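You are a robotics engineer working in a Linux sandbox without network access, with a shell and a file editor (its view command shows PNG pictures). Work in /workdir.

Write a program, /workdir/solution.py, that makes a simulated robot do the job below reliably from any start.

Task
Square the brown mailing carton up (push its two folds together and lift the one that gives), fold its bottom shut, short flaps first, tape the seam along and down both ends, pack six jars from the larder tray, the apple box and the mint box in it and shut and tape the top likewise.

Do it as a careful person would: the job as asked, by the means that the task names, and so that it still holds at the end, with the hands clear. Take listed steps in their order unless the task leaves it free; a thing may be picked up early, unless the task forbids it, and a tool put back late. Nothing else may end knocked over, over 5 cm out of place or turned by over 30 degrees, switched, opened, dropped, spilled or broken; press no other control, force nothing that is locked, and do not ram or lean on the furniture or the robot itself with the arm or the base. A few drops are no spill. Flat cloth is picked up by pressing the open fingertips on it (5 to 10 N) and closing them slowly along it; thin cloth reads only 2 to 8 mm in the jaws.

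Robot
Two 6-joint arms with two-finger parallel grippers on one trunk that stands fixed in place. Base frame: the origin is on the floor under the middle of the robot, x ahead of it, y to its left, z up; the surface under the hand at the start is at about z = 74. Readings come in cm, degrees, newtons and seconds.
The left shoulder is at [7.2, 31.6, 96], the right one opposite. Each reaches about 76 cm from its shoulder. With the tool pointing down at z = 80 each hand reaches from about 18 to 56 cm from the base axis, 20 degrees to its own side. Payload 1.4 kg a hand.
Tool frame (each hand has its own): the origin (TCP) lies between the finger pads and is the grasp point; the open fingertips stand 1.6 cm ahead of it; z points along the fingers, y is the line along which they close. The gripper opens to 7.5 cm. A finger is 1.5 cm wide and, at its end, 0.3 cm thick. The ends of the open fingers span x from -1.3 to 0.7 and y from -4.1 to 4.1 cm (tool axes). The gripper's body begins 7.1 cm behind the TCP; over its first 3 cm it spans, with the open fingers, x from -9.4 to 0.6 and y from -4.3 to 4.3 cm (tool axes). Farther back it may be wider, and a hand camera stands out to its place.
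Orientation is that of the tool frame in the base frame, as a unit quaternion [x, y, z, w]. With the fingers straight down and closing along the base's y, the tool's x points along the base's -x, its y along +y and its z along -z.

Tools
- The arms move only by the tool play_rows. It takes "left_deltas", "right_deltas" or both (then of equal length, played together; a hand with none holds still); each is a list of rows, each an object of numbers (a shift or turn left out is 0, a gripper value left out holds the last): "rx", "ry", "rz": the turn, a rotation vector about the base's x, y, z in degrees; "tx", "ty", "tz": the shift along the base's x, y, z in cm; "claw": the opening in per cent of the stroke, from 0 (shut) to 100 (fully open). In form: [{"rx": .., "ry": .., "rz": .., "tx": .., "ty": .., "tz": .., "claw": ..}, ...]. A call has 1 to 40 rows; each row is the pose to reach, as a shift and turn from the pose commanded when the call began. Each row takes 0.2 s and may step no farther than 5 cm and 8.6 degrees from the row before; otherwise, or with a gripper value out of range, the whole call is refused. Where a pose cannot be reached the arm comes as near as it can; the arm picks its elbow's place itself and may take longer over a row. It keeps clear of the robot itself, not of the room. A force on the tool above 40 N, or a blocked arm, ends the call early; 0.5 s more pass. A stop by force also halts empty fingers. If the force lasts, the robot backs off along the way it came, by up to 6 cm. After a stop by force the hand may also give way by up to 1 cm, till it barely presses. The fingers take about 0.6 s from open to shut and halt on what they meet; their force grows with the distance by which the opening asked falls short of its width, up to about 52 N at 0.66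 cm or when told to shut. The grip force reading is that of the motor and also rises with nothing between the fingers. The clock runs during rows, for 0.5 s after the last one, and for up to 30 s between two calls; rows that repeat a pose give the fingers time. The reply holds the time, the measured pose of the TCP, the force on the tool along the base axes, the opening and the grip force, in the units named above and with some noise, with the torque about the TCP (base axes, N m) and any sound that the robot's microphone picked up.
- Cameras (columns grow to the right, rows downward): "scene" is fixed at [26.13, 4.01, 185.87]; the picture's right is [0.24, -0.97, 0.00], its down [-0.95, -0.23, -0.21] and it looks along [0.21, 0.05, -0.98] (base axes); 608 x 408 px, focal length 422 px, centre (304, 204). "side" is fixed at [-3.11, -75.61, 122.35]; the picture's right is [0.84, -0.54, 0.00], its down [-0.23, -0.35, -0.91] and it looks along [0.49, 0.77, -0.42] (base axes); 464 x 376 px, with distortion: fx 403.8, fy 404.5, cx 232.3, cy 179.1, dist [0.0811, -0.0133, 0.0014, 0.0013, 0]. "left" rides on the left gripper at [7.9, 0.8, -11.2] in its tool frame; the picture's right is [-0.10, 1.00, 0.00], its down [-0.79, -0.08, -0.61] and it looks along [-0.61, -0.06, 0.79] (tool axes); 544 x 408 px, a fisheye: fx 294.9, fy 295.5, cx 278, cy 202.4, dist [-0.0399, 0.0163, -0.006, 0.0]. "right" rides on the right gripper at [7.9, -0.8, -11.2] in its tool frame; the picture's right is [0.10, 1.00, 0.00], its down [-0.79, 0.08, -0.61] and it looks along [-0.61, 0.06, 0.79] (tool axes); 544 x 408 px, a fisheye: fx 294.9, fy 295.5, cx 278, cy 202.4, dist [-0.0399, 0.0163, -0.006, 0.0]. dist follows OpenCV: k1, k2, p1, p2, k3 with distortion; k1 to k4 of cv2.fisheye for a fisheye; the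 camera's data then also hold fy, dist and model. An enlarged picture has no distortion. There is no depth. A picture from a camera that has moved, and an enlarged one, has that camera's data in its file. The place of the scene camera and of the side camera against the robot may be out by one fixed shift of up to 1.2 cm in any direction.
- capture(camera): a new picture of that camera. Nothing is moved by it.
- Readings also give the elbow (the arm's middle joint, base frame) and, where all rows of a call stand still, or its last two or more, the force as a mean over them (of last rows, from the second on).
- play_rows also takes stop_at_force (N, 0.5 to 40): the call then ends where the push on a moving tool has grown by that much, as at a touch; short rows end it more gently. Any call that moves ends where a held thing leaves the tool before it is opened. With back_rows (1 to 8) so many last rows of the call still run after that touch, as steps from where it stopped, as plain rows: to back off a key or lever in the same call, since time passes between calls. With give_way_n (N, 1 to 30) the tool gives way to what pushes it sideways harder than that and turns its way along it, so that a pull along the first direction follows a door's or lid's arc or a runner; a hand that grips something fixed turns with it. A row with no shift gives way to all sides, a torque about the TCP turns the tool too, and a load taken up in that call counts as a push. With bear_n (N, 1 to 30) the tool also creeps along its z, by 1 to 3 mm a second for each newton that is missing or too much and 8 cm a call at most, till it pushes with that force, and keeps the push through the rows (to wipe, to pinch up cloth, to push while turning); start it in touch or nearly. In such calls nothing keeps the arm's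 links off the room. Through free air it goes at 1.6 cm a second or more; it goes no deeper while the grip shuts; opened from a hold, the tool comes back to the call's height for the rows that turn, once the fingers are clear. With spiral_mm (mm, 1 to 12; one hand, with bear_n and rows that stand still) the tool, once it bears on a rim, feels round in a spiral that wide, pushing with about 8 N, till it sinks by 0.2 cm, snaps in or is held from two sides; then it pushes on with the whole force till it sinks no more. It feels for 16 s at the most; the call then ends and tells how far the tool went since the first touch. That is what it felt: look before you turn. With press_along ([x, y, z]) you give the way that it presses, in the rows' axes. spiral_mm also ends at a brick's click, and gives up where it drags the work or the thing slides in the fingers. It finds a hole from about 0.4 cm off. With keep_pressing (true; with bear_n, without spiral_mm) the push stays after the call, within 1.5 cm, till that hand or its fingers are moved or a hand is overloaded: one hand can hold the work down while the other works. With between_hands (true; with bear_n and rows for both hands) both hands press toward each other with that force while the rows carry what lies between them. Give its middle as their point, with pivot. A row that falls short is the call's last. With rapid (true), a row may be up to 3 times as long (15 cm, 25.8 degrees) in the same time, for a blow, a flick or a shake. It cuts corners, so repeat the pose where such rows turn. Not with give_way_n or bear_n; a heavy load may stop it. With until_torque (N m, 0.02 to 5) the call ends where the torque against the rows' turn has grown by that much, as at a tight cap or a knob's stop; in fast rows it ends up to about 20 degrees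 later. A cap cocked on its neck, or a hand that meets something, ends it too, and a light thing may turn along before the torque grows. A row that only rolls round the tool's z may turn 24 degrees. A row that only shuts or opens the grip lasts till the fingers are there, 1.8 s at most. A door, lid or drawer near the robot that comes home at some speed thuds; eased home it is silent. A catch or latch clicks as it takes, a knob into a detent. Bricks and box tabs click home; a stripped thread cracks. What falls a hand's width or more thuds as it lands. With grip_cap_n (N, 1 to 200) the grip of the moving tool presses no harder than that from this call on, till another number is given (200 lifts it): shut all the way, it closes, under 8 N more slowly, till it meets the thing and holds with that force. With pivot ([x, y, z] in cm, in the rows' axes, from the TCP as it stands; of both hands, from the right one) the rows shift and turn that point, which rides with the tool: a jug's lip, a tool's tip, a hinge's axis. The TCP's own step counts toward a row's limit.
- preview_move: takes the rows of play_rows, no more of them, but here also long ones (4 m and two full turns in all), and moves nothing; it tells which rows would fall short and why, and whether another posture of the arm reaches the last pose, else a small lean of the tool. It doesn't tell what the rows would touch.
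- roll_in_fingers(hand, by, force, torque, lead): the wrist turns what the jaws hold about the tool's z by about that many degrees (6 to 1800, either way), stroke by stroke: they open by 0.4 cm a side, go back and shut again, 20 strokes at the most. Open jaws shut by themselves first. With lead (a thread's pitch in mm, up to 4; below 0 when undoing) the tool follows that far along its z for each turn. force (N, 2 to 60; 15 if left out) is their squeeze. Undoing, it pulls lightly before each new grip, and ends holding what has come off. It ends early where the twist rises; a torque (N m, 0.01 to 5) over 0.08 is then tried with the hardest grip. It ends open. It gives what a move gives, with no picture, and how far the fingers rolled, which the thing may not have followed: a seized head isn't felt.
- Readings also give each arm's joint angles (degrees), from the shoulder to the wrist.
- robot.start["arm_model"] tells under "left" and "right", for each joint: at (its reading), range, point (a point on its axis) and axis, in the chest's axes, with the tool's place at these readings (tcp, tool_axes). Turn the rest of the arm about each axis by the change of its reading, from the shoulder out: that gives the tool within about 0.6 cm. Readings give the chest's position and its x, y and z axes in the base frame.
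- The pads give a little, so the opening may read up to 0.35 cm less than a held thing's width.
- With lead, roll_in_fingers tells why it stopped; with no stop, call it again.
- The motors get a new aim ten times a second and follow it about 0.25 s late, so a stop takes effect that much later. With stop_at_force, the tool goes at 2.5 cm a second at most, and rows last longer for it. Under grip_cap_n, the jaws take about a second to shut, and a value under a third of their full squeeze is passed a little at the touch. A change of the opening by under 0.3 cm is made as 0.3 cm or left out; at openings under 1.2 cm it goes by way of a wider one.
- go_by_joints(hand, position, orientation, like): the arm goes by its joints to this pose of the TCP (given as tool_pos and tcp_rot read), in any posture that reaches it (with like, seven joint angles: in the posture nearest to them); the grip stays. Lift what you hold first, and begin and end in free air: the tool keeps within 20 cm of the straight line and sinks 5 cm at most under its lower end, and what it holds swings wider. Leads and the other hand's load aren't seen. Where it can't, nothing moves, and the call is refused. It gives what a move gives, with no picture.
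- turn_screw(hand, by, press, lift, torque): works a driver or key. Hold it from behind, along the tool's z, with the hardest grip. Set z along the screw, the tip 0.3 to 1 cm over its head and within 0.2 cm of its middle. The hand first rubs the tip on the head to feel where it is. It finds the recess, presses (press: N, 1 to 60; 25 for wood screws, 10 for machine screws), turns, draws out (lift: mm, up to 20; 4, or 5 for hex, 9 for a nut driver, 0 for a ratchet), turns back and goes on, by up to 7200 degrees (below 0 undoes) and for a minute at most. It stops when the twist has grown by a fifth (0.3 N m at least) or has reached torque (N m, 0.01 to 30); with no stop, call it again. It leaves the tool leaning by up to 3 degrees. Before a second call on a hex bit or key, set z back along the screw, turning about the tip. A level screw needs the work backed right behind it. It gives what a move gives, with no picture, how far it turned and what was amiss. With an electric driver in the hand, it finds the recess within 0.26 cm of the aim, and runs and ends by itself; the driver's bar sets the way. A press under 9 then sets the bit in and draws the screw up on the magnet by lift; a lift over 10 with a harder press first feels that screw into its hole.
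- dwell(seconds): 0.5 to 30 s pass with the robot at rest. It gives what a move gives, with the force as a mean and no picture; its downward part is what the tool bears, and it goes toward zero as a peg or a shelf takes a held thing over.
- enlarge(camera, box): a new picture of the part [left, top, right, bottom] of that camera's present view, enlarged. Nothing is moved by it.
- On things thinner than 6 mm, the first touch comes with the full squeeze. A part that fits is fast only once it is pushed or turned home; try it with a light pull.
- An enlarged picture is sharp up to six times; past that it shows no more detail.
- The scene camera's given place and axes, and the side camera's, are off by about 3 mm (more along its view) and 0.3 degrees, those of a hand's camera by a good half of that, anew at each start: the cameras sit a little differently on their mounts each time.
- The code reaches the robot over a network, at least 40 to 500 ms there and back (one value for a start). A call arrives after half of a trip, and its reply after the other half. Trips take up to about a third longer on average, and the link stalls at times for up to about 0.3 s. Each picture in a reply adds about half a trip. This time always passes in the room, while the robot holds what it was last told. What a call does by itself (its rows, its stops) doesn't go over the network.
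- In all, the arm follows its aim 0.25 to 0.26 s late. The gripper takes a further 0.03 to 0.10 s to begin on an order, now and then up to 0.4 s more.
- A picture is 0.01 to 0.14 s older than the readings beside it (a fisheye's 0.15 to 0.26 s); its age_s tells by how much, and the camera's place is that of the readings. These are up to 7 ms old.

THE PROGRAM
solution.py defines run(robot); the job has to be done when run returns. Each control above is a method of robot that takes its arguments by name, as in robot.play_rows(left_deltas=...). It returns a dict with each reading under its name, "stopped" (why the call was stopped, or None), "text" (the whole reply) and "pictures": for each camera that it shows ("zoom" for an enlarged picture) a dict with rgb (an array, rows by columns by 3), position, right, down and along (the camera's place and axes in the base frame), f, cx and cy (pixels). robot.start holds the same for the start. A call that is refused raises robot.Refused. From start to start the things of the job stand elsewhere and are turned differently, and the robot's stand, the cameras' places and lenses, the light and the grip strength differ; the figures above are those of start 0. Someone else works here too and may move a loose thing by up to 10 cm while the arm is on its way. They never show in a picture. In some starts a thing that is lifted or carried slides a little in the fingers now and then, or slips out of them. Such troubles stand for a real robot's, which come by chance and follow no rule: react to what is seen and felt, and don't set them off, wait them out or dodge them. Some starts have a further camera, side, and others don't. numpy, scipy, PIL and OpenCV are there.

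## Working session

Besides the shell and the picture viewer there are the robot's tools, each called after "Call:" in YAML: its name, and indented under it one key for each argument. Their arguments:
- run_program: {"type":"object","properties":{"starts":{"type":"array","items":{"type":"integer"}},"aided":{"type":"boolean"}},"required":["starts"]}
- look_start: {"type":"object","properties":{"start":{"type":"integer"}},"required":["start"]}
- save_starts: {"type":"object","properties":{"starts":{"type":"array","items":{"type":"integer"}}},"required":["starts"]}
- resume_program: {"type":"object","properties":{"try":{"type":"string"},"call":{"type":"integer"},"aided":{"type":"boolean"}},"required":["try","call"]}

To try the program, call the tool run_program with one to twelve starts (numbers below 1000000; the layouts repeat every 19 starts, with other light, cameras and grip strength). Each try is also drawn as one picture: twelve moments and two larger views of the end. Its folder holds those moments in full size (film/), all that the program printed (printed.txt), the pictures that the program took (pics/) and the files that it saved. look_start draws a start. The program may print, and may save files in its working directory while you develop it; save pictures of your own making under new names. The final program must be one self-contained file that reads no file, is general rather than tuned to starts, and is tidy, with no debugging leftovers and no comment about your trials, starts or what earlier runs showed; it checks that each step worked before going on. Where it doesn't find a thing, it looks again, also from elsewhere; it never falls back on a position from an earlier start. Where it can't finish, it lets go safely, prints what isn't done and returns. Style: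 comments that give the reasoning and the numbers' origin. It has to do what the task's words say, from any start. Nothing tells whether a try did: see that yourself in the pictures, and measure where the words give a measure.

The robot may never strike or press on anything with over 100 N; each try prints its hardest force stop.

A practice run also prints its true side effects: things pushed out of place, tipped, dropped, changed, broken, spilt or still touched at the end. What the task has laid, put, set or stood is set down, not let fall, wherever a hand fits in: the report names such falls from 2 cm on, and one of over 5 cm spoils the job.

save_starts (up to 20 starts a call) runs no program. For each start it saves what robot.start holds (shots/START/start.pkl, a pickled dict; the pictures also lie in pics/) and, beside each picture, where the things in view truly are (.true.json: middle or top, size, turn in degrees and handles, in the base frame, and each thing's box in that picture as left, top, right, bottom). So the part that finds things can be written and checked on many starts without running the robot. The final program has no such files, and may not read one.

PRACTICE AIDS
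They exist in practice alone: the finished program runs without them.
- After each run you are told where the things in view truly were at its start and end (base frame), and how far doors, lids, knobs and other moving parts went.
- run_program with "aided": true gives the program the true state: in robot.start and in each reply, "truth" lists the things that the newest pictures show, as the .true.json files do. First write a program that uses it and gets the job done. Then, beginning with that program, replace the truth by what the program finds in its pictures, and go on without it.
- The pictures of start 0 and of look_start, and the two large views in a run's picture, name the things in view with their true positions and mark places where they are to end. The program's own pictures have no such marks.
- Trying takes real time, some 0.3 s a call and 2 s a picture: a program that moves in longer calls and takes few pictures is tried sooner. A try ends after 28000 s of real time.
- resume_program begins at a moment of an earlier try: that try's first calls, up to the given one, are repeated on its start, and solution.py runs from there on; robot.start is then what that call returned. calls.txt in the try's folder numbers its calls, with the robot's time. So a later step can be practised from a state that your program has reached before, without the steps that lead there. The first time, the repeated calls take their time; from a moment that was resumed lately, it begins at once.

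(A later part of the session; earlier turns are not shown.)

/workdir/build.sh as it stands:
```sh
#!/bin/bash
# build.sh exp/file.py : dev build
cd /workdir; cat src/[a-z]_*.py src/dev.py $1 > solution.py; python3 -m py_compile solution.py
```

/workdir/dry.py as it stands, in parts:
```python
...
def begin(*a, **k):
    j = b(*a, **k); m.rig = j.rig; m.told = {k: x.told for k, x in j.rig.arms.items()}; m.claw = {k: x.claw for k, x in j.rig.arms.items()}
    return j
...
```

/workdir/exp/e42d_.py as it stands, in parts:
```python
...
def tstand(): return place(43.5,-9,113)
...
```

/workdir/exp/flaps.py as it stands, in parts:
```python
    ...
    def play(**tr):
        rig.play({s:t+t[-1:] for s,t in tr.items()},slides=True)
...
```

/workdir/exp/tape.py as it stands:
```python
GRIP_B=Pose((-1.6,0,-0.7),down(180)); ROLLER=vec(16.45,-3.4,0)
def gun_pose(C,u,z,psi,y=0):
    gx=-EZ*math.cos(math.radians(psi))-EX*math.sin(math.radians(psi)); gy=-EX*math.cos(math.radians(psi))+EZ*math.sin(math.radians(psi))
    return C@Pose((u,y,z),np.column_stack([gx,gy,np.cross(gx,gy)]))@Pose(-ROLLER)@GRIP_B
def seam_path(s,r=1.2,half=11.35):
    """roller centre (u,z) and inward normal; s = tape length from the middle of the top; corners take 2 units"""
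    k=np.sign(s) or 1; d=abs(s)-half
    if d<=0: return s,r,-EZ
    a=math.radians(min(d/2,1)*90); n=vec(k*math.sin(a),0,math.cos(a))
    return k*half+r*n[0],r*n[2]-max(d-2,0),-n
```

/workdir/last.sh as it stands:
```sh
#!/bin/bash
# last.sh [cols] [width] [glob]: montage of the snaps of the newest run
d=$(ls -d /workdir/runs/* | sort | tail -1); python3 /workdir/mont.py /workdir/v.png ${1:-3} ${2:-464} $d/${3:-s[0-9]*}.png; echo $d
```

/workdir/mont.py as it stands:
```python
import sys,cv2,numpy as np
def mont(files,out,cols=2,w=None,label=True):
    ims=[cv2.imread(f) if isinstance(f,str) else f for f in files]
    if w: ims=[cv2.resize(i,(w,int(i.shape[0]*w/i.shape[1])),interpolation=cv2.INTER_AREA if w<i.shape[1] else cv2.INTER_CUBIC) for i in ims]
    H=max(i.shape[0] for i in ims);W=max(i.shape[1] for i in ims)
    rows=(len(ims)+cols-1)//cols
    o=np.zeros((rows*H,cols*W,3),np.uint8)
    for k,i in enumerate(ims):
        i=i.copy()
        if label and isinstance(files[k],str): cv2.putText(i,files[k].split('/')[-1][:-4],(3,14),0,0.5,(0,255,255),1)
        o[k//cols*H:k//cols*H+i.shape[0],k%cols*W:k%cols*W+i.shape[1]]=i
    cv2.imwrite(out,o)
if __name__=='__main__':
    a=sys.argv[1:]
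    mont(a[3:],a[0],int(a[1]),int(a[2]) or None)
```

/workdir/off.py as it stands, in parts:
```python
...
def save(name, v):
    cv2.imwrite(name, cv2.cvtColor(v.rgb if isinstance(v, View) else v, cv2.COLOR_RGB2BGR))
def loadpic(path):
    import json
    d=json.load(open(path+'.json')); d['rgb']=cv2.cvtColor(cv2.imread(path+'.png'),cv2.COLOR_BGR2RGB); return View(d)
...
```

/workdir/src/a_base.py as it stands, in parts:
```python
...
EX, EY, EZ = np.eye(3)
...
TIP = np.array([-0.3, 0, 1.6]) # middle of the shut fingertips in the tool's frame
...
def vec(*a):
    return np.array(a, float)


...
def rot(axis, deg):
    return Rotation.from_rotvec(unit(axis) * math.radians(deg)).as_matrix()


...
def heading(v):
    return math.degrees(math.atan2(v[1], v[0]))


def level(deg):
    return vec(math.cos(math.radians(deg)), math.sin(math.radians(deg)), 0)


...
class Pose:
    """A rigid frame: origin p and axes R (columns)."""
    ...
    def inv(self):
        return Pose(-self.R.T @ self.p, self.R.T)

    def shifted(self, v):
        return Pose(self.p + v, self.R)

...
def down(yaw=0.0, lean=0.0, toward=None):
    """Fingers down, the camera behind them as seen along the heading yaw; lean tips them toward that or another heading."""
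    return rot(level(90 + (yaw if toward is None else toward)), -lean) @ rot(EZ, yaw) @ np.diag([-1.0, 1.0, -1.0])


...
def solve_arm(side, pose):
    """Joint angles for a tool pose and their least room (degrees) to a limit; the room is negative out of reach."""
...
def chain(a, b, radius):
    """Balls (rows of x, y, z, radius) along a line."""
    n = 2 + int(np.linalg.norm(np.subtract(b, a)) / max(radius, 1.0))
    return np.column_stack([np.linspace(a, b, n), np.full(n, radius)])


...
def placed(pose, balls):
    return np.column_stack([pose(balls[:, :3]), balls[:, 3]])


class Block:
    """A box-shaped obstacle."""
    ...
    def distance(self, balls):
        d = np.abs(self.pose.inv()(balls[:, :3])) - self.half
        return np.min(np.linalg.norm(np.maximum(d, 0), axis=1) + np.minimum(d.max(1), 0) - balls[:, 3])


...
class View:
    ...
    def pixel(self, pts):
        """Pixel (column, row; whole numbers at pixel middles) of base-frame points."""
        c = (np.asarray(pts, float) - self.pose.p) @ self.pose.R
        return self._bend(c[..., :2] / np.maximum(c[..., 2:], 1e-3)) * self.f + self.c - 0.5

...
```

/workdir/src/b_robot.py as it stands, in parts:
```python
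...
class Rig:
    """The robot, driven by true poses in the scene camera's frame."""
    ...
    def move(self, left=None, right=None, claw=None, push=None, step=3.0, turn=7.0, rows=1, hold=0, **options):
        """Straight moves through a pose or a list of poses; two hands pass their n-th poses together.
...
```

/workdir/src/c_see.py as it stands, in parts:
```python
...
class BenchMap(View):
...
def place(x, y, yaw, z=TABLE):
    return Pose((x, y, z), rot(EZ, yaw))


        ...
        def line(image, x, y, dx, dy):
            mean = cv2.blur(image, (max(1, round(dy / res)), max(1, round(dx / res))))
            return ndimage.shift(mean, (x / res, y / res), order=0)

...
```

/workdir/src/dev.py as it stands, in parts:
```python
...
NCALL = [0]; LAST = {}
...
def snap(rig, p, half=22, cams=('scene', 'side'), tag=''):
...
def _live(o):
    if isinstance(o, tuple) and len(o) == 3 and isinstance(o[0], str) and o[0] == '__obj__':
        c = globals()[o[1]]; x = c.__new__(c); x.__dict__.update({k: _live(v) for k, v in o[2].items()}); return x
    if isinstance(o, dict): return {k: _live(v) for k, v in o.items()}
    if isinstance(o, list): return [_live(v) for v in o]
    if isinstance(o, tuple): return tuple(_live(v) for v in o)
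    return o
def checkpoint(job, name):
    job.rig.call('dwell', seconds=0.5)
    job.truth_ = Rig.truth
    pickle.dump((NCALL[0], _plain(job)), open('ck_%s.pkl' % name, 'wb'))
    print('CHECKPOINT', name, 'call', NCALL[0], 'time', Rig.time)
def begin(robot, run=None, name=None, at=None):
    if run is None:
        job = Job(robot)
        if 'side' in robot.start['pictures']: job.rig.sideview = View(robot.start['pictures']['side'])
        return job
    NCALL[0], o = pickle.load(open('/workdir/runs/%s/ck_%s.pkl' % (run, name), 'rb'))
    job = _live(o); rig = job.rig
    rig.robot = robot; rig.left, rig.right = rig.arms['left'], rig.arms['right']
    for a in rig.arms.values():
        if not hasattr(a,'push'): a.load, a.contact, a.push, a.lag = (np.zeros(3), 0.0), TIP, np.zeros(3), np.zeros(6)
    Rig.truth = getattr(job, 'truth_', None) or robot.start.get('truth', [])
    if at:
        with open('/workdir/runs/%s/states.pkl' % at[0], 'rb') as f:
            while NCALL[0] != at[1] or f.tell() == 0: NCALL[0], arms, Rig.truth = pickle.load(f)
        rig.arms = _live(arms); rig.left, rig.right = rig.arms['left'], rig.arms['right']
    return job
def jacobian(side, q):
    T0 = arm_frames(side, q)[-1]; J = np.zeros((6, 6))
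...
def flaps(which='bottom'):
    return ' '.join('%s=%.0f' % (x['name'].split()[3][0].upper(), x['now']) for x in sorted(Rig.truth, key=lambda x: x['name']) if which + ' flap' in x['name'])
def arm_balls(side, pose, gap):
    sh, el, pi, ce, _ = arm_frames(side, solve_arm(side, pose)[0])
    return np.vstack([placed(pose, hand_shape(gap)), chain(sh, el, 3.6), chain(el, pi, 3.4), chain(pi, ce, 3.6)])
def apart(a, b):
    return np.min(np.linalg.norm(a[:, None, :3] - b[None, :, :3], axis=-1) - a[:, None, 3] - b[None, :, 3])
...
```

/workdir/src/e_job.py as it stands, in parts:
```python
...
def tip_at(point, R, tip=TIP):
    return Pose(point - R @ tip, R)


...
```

```bash
cd /workdir && python3 - <<'E'
s=open('src/dev.py').read()
s=s.replace("        rig.arms = _live(arms); rig.left, rig.right = rig.arms['left'], rig.arms['right']\n    return job","        rig.arms = _live(arms); rig.left, rig.right = rig.arms['left'], rig.arms['right']\n    for x in Rig.truth: LAST[x['name']] = x\n    return job")
open('src/dev.py','w').write(s)
E
./build.sh exp/e50.py && python3 dry.py v | cut -c1-200
```

```text
137 start B=90 F=90 L=90 C [0. 0.] roller [-19.1   0.8  -2.2] gunerr [ 0.2 -0.1 -0.1] 109.0 91 F [ 1.  1. -4.] [ 1.  0. 24.]
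['brown mailing carton', 'jar', 'brown mailing carton inside', 'jar', 'jar', 'jar', 'jar', 'jar', 'apple box', 'mint box', 'brown mailing carton left bottom flap', 'red tape gun', 'brown mailing carto
138 near B=90 F=90 L=90 C [0. 0.] roller [-14.8  -1.5  -2. ] gunerr [-5.8  1.  -1.4] 109.0 91 F [0. 0. 7.] [0. 0. 7.]
139 press B=90 F=90 L=90 C [0. 0.] roller [-8.6  0.4 -2.2] gunerr [-10.1   0.6   0.1] 109.0 91 F [0. 0. 7.] [0. 0. 7.]
[140] T : C [36.5, -13.0, 86.4] yaw -66 tilt 90; backB=90; backW=92; frontB=90; leftB=90; leftW=88; red tape gun [54.2, -35.1, 101.4] yaw 109 tilt 91
141 s -13.3 B=90 F=90 L=90 C [0. 0.] roller [-8.6 -0.1  1.6] gunerr [-11.8   0.8  -4.8] 109.0 91 F [0. 0. 7.] [0. 0. 7.]
142 s -11.3 B=90 F=90 L=90 C [0. 0.] roller [-11.5   1.   -0. ] gunerr [-11.2   0.1  -4.2] 109.0 91 F [0. 0. 7.] [0. 0. 7.]
[143] T : C [36.5, -13.0, 86.4] yaw -66 tilt 90; backB=90; backW=92; frontB=90; leftB=90; leftW=88; red tape gun [54.2, -35.1, 101.4] yaw 109 tilt 91
144 s -3.0 B=90 F=90 L=90 C [0. 0.] roller [-3.2  2.6 -1.6] gunerr [-23.3  -0.5  -3.2] 109.0 91 F [0. 0. 7.] [0. 0. 7.]
[146] T : C [36.5, -13.0, 86.4] yaw -66 tilt 90; backB=90; backW=92; frontB=90; leftB=90; leftW=88; red tape gun [54.2, -35.1, 101.4] yaw 109 tilt 91
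['brown mailing carton', 'jar', 'brown mailing carton inside', 'jar', 'jar', 'jar', 'jar', 'jar', 'apple box', 'mint box', 'brown mailing carton left bottom flap', 'red tape gun', 'brown mailing carto
CHECKPOINT h call 147 time 12.4

dry time 12
```

Call:
resume_program:
  try: "049_start2"
  call: 137
  aided: true

```text
start 2: the program ran to its end; ended at 310 s after 10 calls; force stops 0; side effects: pc carton back bottom is still touched; pc carton front bottom is still touched; pc gun is still touched; picture: runs/050_start2/film.png
truly, at the start (base frame, cm): brown mailing carton middle [42.4, 0.3, 74.2], turned -110.0 degrees; jar middle [57.4, 30.7, 77.7], turned -90.0 degrees; brown mailing carton inside top [38.4, 1.7, 81.8], turned -110.0 degrees; jar middle [57.4, 22.3, 77.7], turned -81.0 degrees; jar middle [49.5, 30.7, 77.7], turned -81.0 degrees; jar middle [49.5, 22.3, 77.7], turned -99.0 degrees; jar middle [41.6, 30.7, 77.7], turned -99.0 degrees; jar middle [41.6, 22.3, 77.7], turned -90.0 degrees; apple box middle [43.8, -51.8, 77.6], turned -102.0 degrees; mint box middle [56.1, -49.3, 77.6], turned -58.0 degrees; brown mailing carton back bottom flap middle [29.1, -10.8, 75.1], turned to 0.0 degrees (shut 90.0, open 0.0); brown mailing carton back wall middle [37.1, -13.8, 75.1], turned to 178.0 degrees (shut 90.0, open 0.0); brown mailing carton right bottom flap middle [28.2, -14.2, 74.4], turned to -0.0 degrees (shut 90.0, open 0.0); brown mailing carton right wall middle [35.9, -17.1, 74.4], turned to 2.0 degrees (shut 90.0, open 0.0); brown mailing carton back top flap middle [45.2, -16.8, 75.1], turned to 0.0 degrees (shut 90.0, open 0.0); brown mailing carton right top flap middle [43.6, -19.9, 74.4], turned to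 -0.0 degrees (shut 90.0, open 0.0)
truly, at the end (base frame, cm): brown mailing carton middle [34.8, -11.5, 86.9], turned -71.0 degrees; jar middle [57.4, 30.7, 77.7], turned -90.0 degrees; brown mailing carton inside top [42.0, -8.7, 91.1], turned -71.0 degrees; jar middle [57.4, 22.3, 77.7], turned -81.0 degrees; jar middle [49.5, 30.7, 77.7], turned -81.0 degrees; jar middle [49.5, 22.3, 77.7], turned -99.0 degrees; jar middle [41.6, 30.7, 77.7], turned -99.0 degrees; jar middle [41.6, 22.3, 77.7], turned -90.0 degrees; apple box middle [43.8, -51.8, 77.6], turned -102.0 degrees; mint box middle [56.1, -49.3, 77.6], turned -58.0 degrees; brown mailing carton left bottom flap middle [39.6, -2.1, 91.0], turned to 90.0 degrees (shut 90.0, open 0.0); red tape gun middle [44.3, -19.2, 104.2], turned -90.0 degrees; brown mailing carton back bottom flap middle [45.8, -7.9, 91.7], turned to 90.3 degrees (shut 90.0, open 0.0); brown mailing carton left wall middle [38.5, 1.4, 86.3], turned to 87.9 degrees (shut 90.0, open 0.0); brown mailing carton front bottom flap middle [38.3, -10.0, 91.7], turned to 90.3 degrees (shut 90.0, open 0.0); brown mailing carton back wall middle [49.5, -6.9, 86.9], turned to 92.1 degrees (shut 90.0, open 0.0)
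truly, parts that move: brown mailing carton back bottom flap turns from 90 (shut) to 0 (open) degrees: 0 at the start, 0 to 90.4 on the way, 90.3 at the end; brown mailing carton back wall turns from 90 (shut) to 0 (open) degrees: 178 at the start, 91.5 to 178 on the way, 92.1 at the end; brown mailing carton right bottom flap turns from 90 (shut) to 0 (open) degrees: -0 at the start, -0 to 108.7 on the way, 90 at the end; brown mailing carton right wall turns from 90 (shut) to 0 (open) degrees: 2 at the start, 2 to 88.5 on the way, 87.7 at the end; brown mailing carton back top flap turns from 90 (shut) to 0 (open) degrees: 0 at the start, 0 to 0 on the way, 0 at the end; brown mailing carton right top flap turns from 90 (shut) to 0 (open) degrees: -0 at the start, -0 to -0 on the way, -0 at the end; brown mailing carton front bottom flap turns from 90 (shut) to 0 (open) degrees: 0.6 at the start, -1.4 to 90.3 on the way, 90.3 at the end; brown mailing carton front top flap turns from 90 (shut) to 0 (open) degrees: 1.4 at the start, 1.4 to 1.4 on the way, 1.4 at the end
137 start B=90 F=90 L=90 C [0. 0.] roller [-19.1   0.8  -2.2] gunerr [ 0.2 -0.1 -0.1] 109.0 91 F [ 1.  1. -4.] [ 1.  0. 24.]
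['brown mailing carton', 'jar', 'brown mailing carton inside', 'jar', 'jar', 'jar', 'jar', 'jar', 'apple box', 'mint box', 'brown mailing carton left bottom flap', 'red tape gun', 'brown mailing carton left wall', 'brown mailing carton front bottom flap', 'brown mailing carton back bottom flap', 'brown mailing carton back wall']
138 near B=90 F=90 L=90 C [0. 0.] roller [-13.8   0.9  -3.8] gunerr [ 0.1 -0.  -0.3] 110.0 91 F [-1. -1. -4.] [ 1. -0. 24.]
  [139] | heard: rip
139 press B=90 F=90 L=90 C [ 0.1 -0. ] roller [-12.8   1.   -4.1] gunerr [-0.1  0.1 -0.2] 110.0 91 F [-7. -1. -3.] [-1. -1. 25.]
[140] T : C [36.5, -13.0, 86.4] yaw -66 tilt 90; backB=90; backW=92; frontB=90; leftB=90; leftW=88; red tape gun [51.1, -28.6, 100.2] yaw 110 tilt 91
  [141] | heard: rip
141 s -13.3 B=90 F=90 L=90 C [0.2 0. ] roller [-12.6   1.1  -0.5] gunerr [-0.1  0.  -0.1] 100.0 91 F [-6. -0. -5.] [ 0.  0. 24.]
142 s -11.3 B=90 F=90 L=90 C [ 0.1 -0. ] roller [-12.6   3.1  -1.8] gunerr [-0.1  0.1 -0.2] -127.0 85 F [-4. -1. -4.] [-0. -1. 24.]
[143] T : C [36.5, -13.0, 86.4] yaw -66 tilt 90; backB=90; backW=92; frontB=90; leftB=90; leftW=88; red tape gun [49.0, -26.1, 103.7] yaw -127 tilt 85
  [144] | heard: snap
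144 s -3.0 B=90 F=90 L=90 C [1.7 0.9] roller [-10.6   6.   -1.5] gunerr [-0.2  0.  -0.2] -90.0 82 F [-11.  -1.  -0.] [ 2. -0. 25.]
[146] T : C [34.8, -11.5, 86.9] yaw -71 tilt 90; backB=90; backW=92; frontB=90; leftB=90; leftW=88; red tape gun [44.3, -19.2, 104.2] yaw -90 tilt 82
['brown mailing carton', 'jar', 'brown mailing carton inside', 'jar', 'jar', 'jar', 'jar', 'jar', 'apple box', 'mint box', 'brown mailing carton left bottom flap', 'red tape gun', 'brown mailing carton back bottom flap', 'brown mailing carton left wall', 'brown mailing carton front bottom flap', 'brown mailing carton back wall']
CHECKPOINT h call 147 time 310.3
```

```bash
cd /workdir && ./last.sh 2 640; grep -n -i "rip\|snap" runs/050_start2/calls.txt | head
```

```text
/workdir/runs/050_start2
```

View /workdir/v.png

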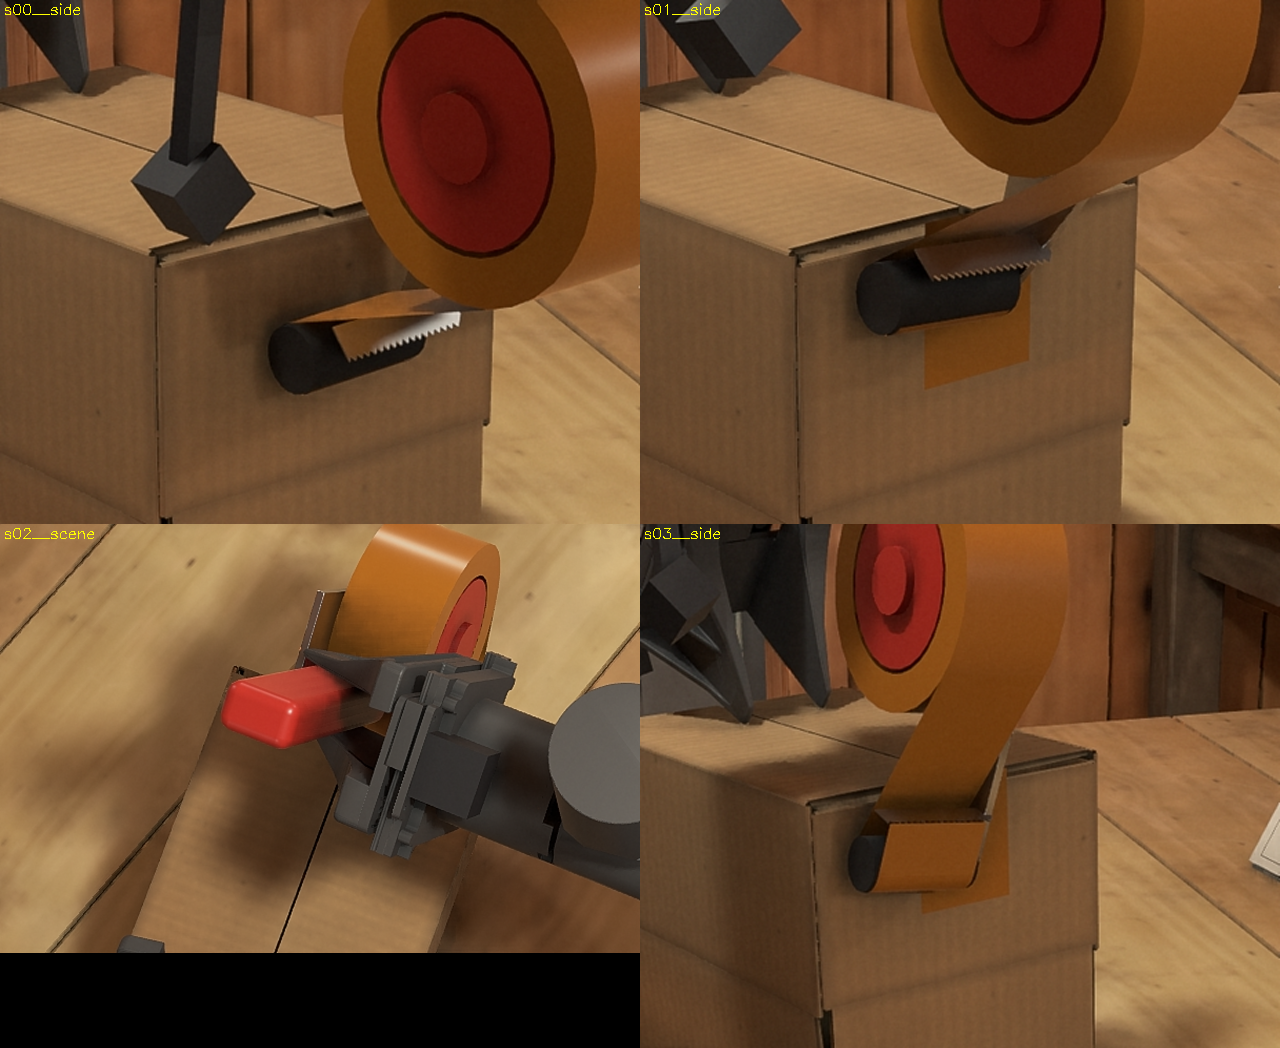

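```bash
cd /workdir && cat > exp/e51_.py <<'E'
def run(robot):
    job=begin(robot,'049_start2','g'); h=17.2; rig=job.rig; L,R=rig.left,rig.right
    S=tstand().shifted(job.off); C=S.shifted(17.38*EZ); R.contact=GRIP_B.inv()(ROLLER); dy=[0]
    def roller(): return C.inv()(R.at(R.contact))
    def tr(tag):
        T=S.inv()@tstand().shifted(job.off); t=LAST['red tape gun']
        print(NCALL[0],tag,flaps(),'C',T.p[:2].round(1),'%.0f'%heading(T.R[:,0]),'roller',roller().round(1),'F',(S.R.T@R.force).round(0))
    def go(tag,*pts,step=.8):
        rows=[]
        for p,q in zip(pts,pts[1:]):
            n=math.ceil(max(math.hypot(q[0]-p[0],q[1]-p[1])/step,abs(q[2]-p[2])/4,abs(q[3]-p[3])/1.5,abs(q[4]-p[4])/1.5,.1))
            for v in np.linspace(p,q,n+1)[1:]: rows.append((gun_pose(C,*v[:3],y=dy[0]),0,C.R@vec(v[3],0,v[4])))
        rig.play({'right':rows+rows[-1:]}); tr(tag); return pts[-1]
    p=go('near',(-19,-2,-15,0,0),(-13.8,-3.8,-10,0,0),step=1.5); dy[0]=-roller()[1]
    p=go('near2',p,(-13.3,-3.8,-10,0,0))
    p=go('press',p,(-12.55,-3.8,-10,3,0))
    p=go('up',p,(-12.55,-3,-9,3,1),(-12.55,-.3,-3,3,1))
    p=go('corner',p,(-12.55,.5,-2,2.5,1),(-12.2,1.2,0,2,.5),(-11.5,1.4,0,1,0),(-10.8,1.3,0,1,0))
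    p=go('down',p,(-10.5,1.2,0,1,-4)); snap(rig,C(-11,0,-1),half=8,cams=('side',))
    p=go('along',p,(-4,1.2,8,1.2,-4)); snap(rig,C(-6,0,0),half=10,cams=('side',))
    p=go('along',p,(-1,1.2,10,1.2,-4))
    rig.move(left=L.aim.shifted(3*EZ),push=0,step=1); tr('left up')
    rig.move(left=[L.aim.shifted(S.R@vec(12,-4,2)),Pose((36,42,98),down(0,30))]); tr('left off')
    p=go('along',p,(10,1.2,40,1.2,-4)); snap(rig,C(0,0,0),half=14)
    p=go('edge',p,(11.3,1.2,46,1,-2),(12.2,.9,50,.5,-1.5),(12.6,0,55,-.5,-1.5))
    p=go('wall',p,(12.55,-1,55,-1.2,-1.5),(12.55,-3.8,55,-1.2,-1.5)); snap(rig,C(5,0,0),half=14)
    rig.move(left=Pose((36,42,92),S.R@down(180,50))); snap(rig,C(5,0,0),cams=('left',))
    checkpoint(job,'h')
E
cat exp/flaps.py exp/tape.py exp/e51_.py > exp/e51.py && ./build.sh exp/e51.py && python3 dry.py
```

```text
dry time 30
```

Call:
resume_program:
  try: "049_start2"
  call: 137
  aided: true

```text
start 2: the program ran to its end; ended at 332 s after 22 calls; force stops 0; side effects: pc gun is still touched; picture: runs/051_start2/film.png
truly, at the start (base frame, cm): brown mailing carton middle [42.4, 0.3, 74.2], turned -110.0 degrees; jar middle [57.4, 30.7, 77.7], turned -90.0 degrees; brown mailing carton inside top [38.4, 1.7, 81.8], turned -110.0 degrees; jar middle [57.4, 22.3, 77.7], turned -81.0 degrees; jar middle [49.5, 30.7, 77.7], turned -81.0 degrees; jar middle [49.5, 22.3, 77.7], turned -99.0 degrees; jar middle [41.6, 30.7, 77.7], turned -99.0 degrees; jar middle [41.6, 22.3, 77.7], turned -90.0 degrees; apple box middle [43.8, -51.8, 77.6], turned -102.0 degrees; mint box middle [56.1, -49.3, 77.6], turned -58.0 degrees; brown mailing carton back bottom flap middle [29.1, -10.8, 75.1], turned to 0.0 degrees (shut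 90.0, open 0.0); brown mailing carton back wall middle [37.1, -13.8, 75.1], turned to 178.0 degrees (shut 90.0, open 0.0); brown mailing carton right bottom flap middle [28.2, -14.2, 74.4], turned to -0.0 degrees (shut 90.0, open 0.0); brown mailing carton right wall middle [35.9, -17.1, 74.4], turned to 2.0 degrees (shut 90.0, open 0.0); brown mailing carton back top flap middle [45.2, -16.8, 75.1], turned to 0.0 degrees (shut 90.0, open 0.0); brown mailing carton right top flap middle [43.6, -19.9, 74.4], turned to -0.0 degrees (shut 90.0, open 0.0)
truly, at the end (base frame, cm): brown mailing carton middle [36.5, -13.1, 86.4], turned -66.0 degrees; jar middle [57.4, 30.7, 77.7], turned -90.0 degrees; brown mailing carton inside top [43.5, -10.0, 90.6], turned -66.0 degrees; jar middle [57.4, 22.3, 77.7], turned -81.0 degrees; jar middle [49.5, 30.7, 77.7], turned -81.0 degrees; jar middle [49.5, 22.3, 77.7], turned -99.0 degrees; jar middle [41.6, 30.7, 77.7], turned -99.0 degrees; jar middle [41.6, 22.3, 77.7], turned -90.0 degrees; apple box middle [43.8, -51.8, 77.6], turned -102.0 degrees; mint box middle [56.1, -49.3, 77.6], turned -58.0 degrees; red tape gun middle [35.1, 9.3, 98.9], turned -66.0 degrees; brown mailing carton left wall middle [39.0, 0.0, 86.4], turned to 87.9 degrees (shut 90.0, open 0.0); brown mailing carton left bottom flap middle [40.5, -3.5, 90.8], turned to 90.0 degrees (shut 90.0, open 0.0); brown mailing carton left top flap middle [39.0, 0.0, 78.2], turned to 0.0 degrees (shut 90.0, open 0.0); brown mailing carton front bottom flap middle [40.0, -11.6, 91.2], turned to 90.3 degrees (shut 90.0, open 0.0); larder tray middle [49.5, 26.5, 74.7], turned -90.0 degrees
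truly, parts that move: brown mailing carton back bottom flap turns from 90 (shut) to 0 (open) degrees: 0 at the start, 0 to 90.3 on the way, 90.3 at the end; brown mailing carton back wall turns from 90 (shut) to 0 (open) degrees: 178 at the start, 92.1 to 178 on the way, 92.1 at the end; brown mailing carton right bottom flap turns from 90 (shut) to 0 (open) degrees: -0 at the start, -0 to 90 on the way, 90 at the end; brown mailing carton right wall turns from 90 (shut) to 0 (open) degrees: 2 at the start, 2 to 2 on the way, 2 at the end; brown mailing carton back top flap turns from 90 (shut) to 0 (open) degrees: 0 at the start, 0 to 0 on the way, 0 at the end; brown mailing carton right top flap turns from 90 (shut) to 0 (open) degrees: -0 at the start, -0 to -0 on the way, -0 at the end; brown mailing carton left bottom flap turns from 90 (shut) to 0 (open) degrees: 90 at the start, 90 to 90 on the way, 90 at the end; brown mailing carton left wall turns from 90 (shut) to 0 (open) degrees: 87.9 at the start, 87.9 to 87.9 on the way, 87.9 at the end
138 near B=90 F=90 L=90 C [0. 0.] 0 roller [-13.7   0.8  -3.9] F [-1. -1. -4.]
139 near2 B=90 F=90 L=90 C [0. 0.] 0 roller [-13.2   0.   -3.8] F [ 1.  2. -4.]
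  [140] | heard: rip
140 press B=90 F=90 L=90 C [0. 0.] 0 roller [-12.8   0.1  -4.1] F [-5. -0. -4.]
141 up B=90 F=90 L=90 C [0. 0.] 0 roller [-12.8  -0.4  -0.1] F [-3.  0. -3.]
142 corner B=90 F=90 L=90 C [0. 0.] 0 roller [-9.9 -0.1  1.3] F [-1. -1. -3.]
  [143] | heard: snap, rip
143 down B=90 F=90 L=90 C [0. 0.] 0 roller [-9.8 -0.2  1.3] F [-1.  1.  4.]
[144] T : C [36.5, -13.0, 86.4] yaw -66 tilt 90; backB=90; backW=92; frontB=90; leftB=90; leftW=88; red tape gun [49.9, -23.6, 106.6] yaw 60 tilt 92
  [145] | heard: rip, rip
145 along B=90 F=90 L=90 C [0. 0.] 0 roller [-3.  -0.3  1.4] F [-1.  0.  2.]
[146] T : C [36.5, -13.0, 86.4] yaw -66 tilt 90; backB=90; backW=92; frontB=90; leftB=90; leftW=88; red tape gun [46.5, -15.8, 107.2] yaw -47 tilt 92
  [147] | heard: rip
147 along B=90 F=90 L=90 C [0. 0.] 0 roller [-0.1 -0.3  1.4] F [-2.  1.  1.]
148 left up B=90 F=90 L=90 C [0. 0.] 0 roller [-0.1 -0.3  1.4] F [-0.  0.  2.]
149 left off B=90 F=90 L=90 R=90 C [0. 0.] 0 roller [-0.1 -0.3  1.4] F [-1.  0.  2.]
  [150] | heard: rip, rip
150 along B=90 F=90 L=90 C [ 0.1 -0. ] 0 roller [10.7 -0.5  1.3] F [-2. -0.  2.]
[152] T : C [36.5, -12.9, 86.4] yaw -66 tilt 90; backB=90; backW=92; frontB=90; leftB=90; leftW=88; red tape gun [37.6, 4.3, 106.8] yaw -62 tilt 92
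153 edge B=90 F=90 L=90 C [0. 0.] 0 roller [12.8  0.2 -0.9] F [-1.  1. -4.]
154 wall B=90 F=90 L=90 C [-0.1  0. ] 0 roller [12.3  0.5 -4.5] F [ 0.  0. -3.]
[156] T : C [36.5, -13.1, 86.4] yaw -66 tilt 90; backB=90; frontB=90; leftB=90; leftT=0; leftW=88; red tape gun [35.1, 9.3, 99.0] yaw -66 tilt 90
[158] T : C [36.5, -13.1, 86.4] yaw -66 tilt 90; backB=90; frontB=90; leftT=0; leftW=88; red tape gun [35.1, 9.3, 98.9] yaw -66 tilt 90
CHECKPOINT h call 159 time 331.9
```

```bash
cd /workdir && ./last.sh 3 560
```

```text
/workdir/runs/051_start2
```

View /workdir/v.png

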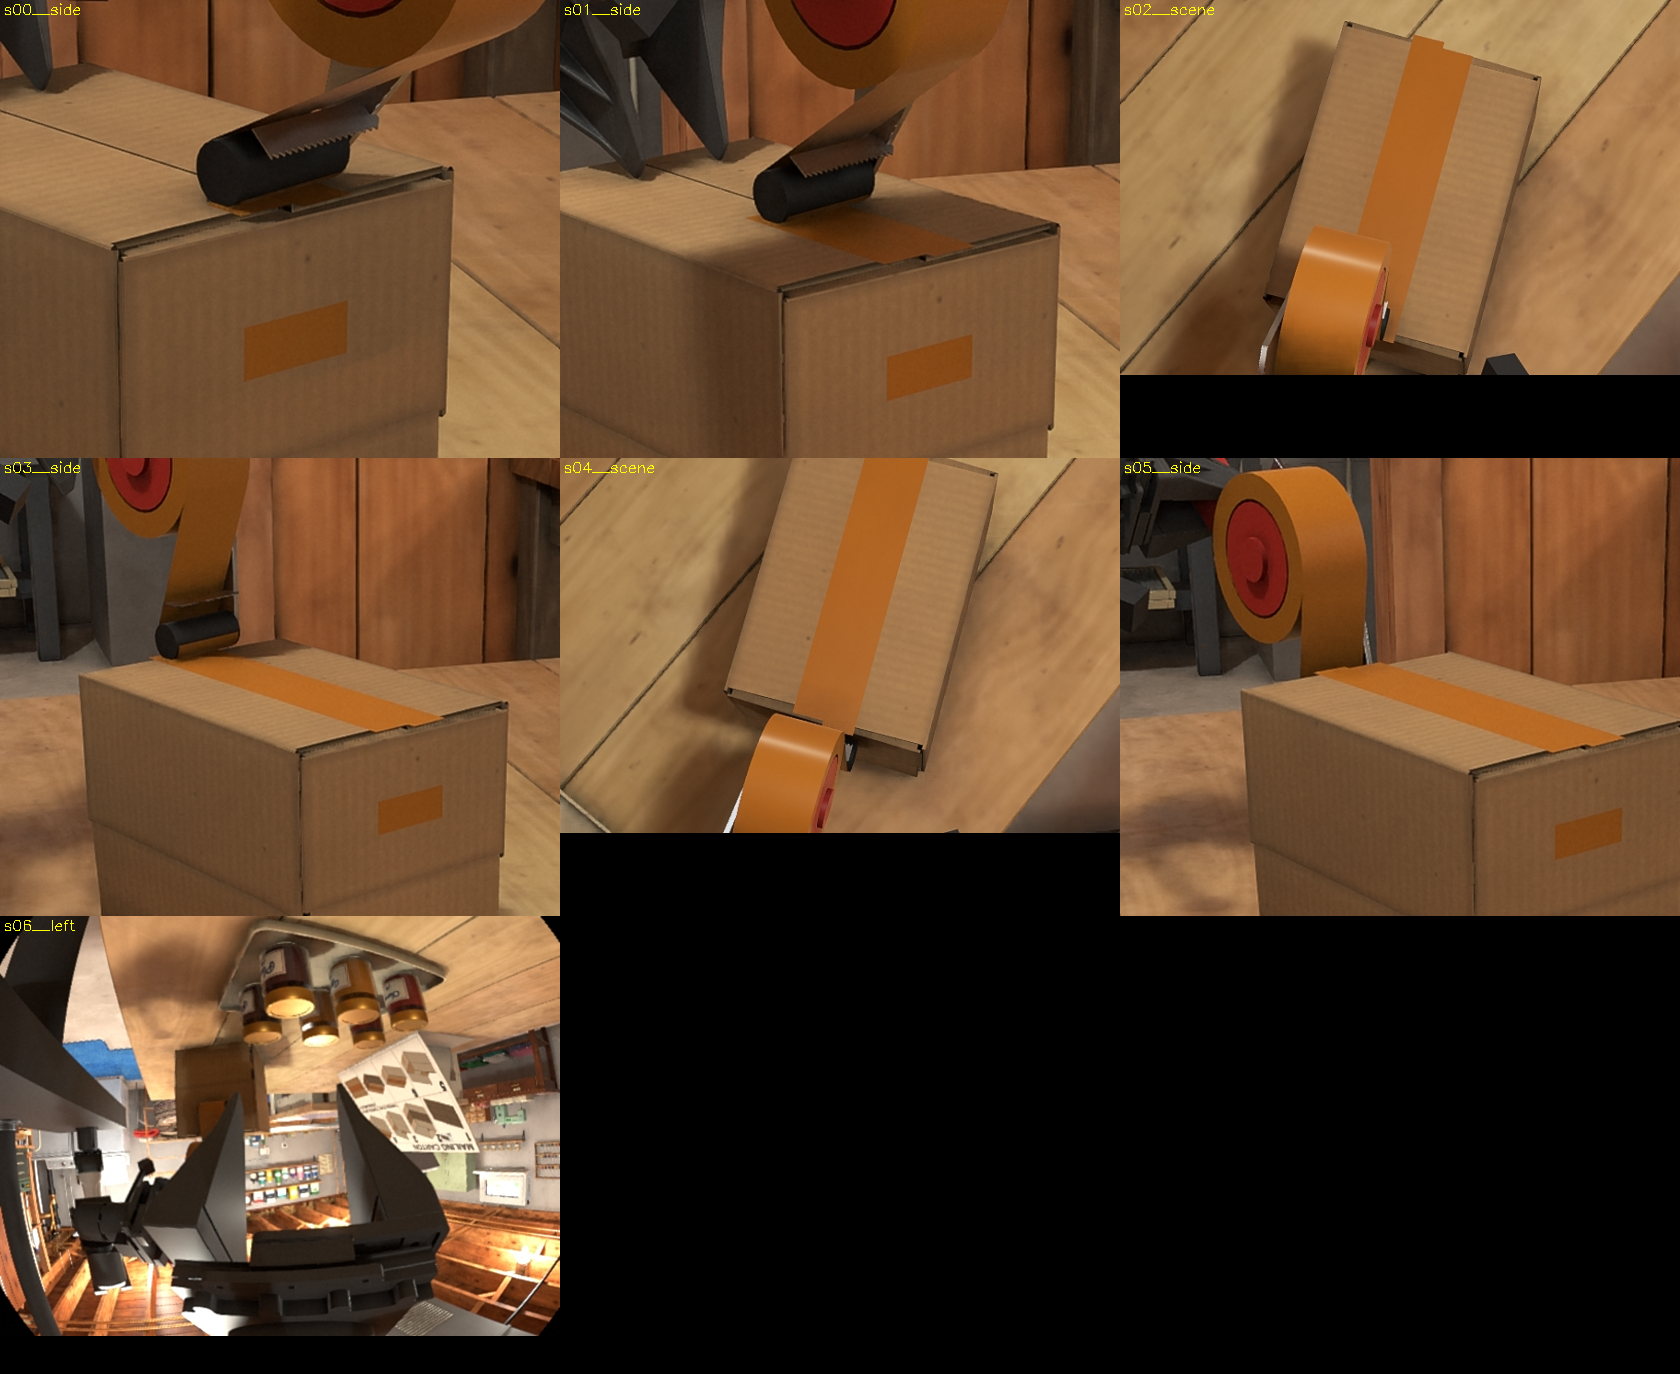

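```bash
cd /workdir && ls runs/051_start2/pics | head -20; python3 - <<'E'
exec(open('off.py').read())
S=place(43.5,-9.9,114)
ims=[]
for f in sorted(glob.glob('runs/051_start2/pics/*zoom*.png'))[:2]+sorted(glob.glob('runs/050_start2/pics/*zoom*.png'))[1:2]:
    v=loadpic(f[:-4])
    Y,Z=np.meshgrid(np.arange(10,-10,-.04),np.arange(20,5,-.04))
    P=S(np.stack([np.full_like(Y,-11.35),Y,Z],-1)); px=v.pixel(P).astype(np.float32)
    im=cv2.remap(v.rgb,px[...,0],px[...,1],cv2.INTER_LINEAR)
    for z in range(6,20): cv2.line(im,(0,int((20-z)/.04)),(12,int((20-z)/.04)),(255,255,255)); cv2.putText(im,str(z),(14,int((20-z)/.04)+4),0,.4,(255,255,255))
    ims.append(im)
save('v.png',np.hstack(ims))
E
```

```text
183_zoom.json
183_zoom.png
186_zoom.json
186_zoom.png
191_zoom.json
191_zoom.png
192_zoom.json
192_zoom.png
196_zoom.json
196_zoom.png
197_zoom.json
197_zoom.png
199_left.json
199_left.png
```

View /workdir/v.png

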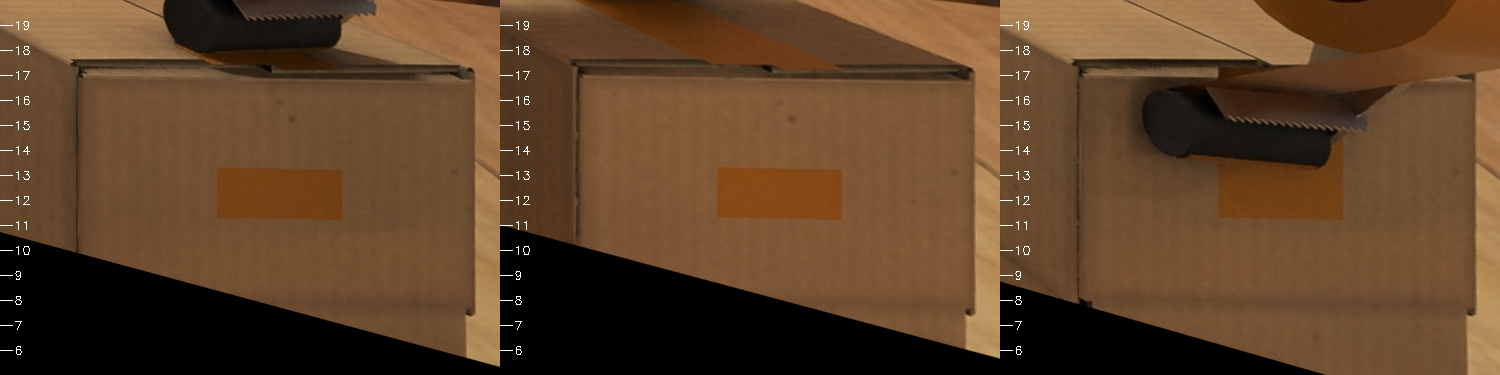

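```bash
cd /workdir && cat > k.py <<'E'
exec(open('off.py').read())
exec(open('exp/flaps.py').read()); exec(open('exp/tape.py').read())
ring=np.array([[5.9+4*math.cos(a),2.5+4*math.sin(a),z,1.35] for a in np.arange(0,6.28,.4) for z in (-1.55,1.55)])
GUNB=np.vstack([ring,chain((-12,0,0),(0,0,0),1.7),chain((16.45,-3.4,-1.7),(16.45,-3.4,1.7),1.2),chain((15.5,0,-2),(15.5,0,2),.9),chain((16,-3,-2.2),(1,-2,-2.2),.7),chain((15.5,0,-2.2),(9,2,-2.2),.7)])
for hd in (113,122,130):
  S=place(43.5,-9,hd); C=S.shifted(17.38*EZ)
  path=[(0,1.2,5),(4,1.2,12),(8,1.2,25),(11,1.2,40),(12.55,0,50),(12.55,-5,50),(13,-5,30)]
  RB=[np.vstack([arm_balls('right',gun_pose(C,*p),2.2),placed(gun_pose(C,*p)@GRIP_B.inv(),GUNB)]) for p in path]
  print(hd,'right room',[round(solve_arm('right',gun_pose(C,*p))[1]) for p in [(-12.55,-5,-10),(-12.55,0,0)]+path])
  res=[]
  for x in (3,6,9):
   for phi in (90,110,130,150):
    for lam in (20,35,50,65):
     for yaw in (-90,-45,0,45,90):
      Rm=rot(level(90+phi),-lam)@down(phi+yaw)
      P=C@tip_at(vec(x,-5.8,0),Rm)
      room=solve_arm('left',P)[1]
      if room<8: continue
      b=arm_balls('left',P,0); far=b[np.linalg.norm(b[:,:3]-P(TIP),axis=1)>2.5]
      if Block(S@Pose((0,0,8.7)),(22.7,15.7,17.4)).distance(far)<.5: continue
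      res.append((min(apart(b,r) for r in RB),room,x,phi,lam,yaw))
  for r in sorted(res)[::-1][:10]: print('   clear %.1f room %.0f x %d phi %d lam %d yaw %d'%r)
E
python3 k.py
```

```text
113 right room [38, 43, 42, 45, 52, 42, 38, 36, 41]
   clear -1.9 room 40 x 9 phi 150 lam 50 yaw 0
   clear -2.1 room 11 x 9 phi 150 lam 20 yaw -45
   clear -2.5 room 35 x 9 phi 150 lam 50 yaw 45
   clear -2.7 room 14 x 9 phi 150 lam 20 yaw 0
   clear -2.9 room 22 x 9 phi 150 lam 35 yaw 45
   clear -3.0 room 34 x 6 phi 150 lam 50 yaw 45
   clear -3.0 room 40 x 6 phi 150 lam 50 yaw 0
   clear -3.0 room 11 x 6 phi 150 lam 50 yaw -45
   clear -3.0 room 22 x 9 phi 150 lam 35 yaw 90
   clear -3.1 room 23 x 3 phi 150 lam 50 yaw 45
122 right room [40, 50, 42, 42, 45, 50, 43, 31, 39]
   clear 0.1 room 44 x 9 phi 150 lam 50 yaw 45
   clear -0.1 room 45 x 9 phi 150 lam 50 yaw 0
   clear -0.4 room 24 x 9 phi 130 lam 50 yaw 0
   clear -0.7 room 36 x 9 phi 150 lam 35 yaw 45
   clear -0.7 room 45 x 6 phi 150 lam 50 yaw 45
   clear -0.8 room 46 x 6 phi 150 lam 50 yaw 0
   clear -1.1 room 16 x 9 phi 130 lam 50 yaw 90
   clear -1.4 room 47 x 3 phi 150 lam 50 yaw 0
   clear -1.4 room 18 x 9 phi 130 lam 50 yaw 45
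   clear -1.7 room 25 x 6 phi 150 lam 50 yaw -45
130 right room [41, 46, 44, 41, 40, 42, 41, 28, 34]
   clear 2.9 room 37 x 9 phi 130 lam 50 yaw 45
   clear 2.7 room 36 x 9 phi 130 lam 50 yaw 90
   clear 2.6 room 48 x 9 phi 150 lam 50 yaw 45
   clear 2.1 room 49 x 6 phi 150 lam 50 yaw 45
   clear 2.1 room 34 x 6 phi 130 lam 50 yaw 90
   clear 1.7 room 34 x 6 phi 130 lam 50 yaw 45
   clear 1.6 room 26 x 3 phi 130 lam 50 yaw 90
   clear 1.6 room 45 x 9 phi 150 lam 35 yaw 45
   clear 1.6 room 50 x 3 phi 150 lam 50 yaw 45
   clear 1.5 room 39 x 6 phi 130 lam 50 yaw 0
```

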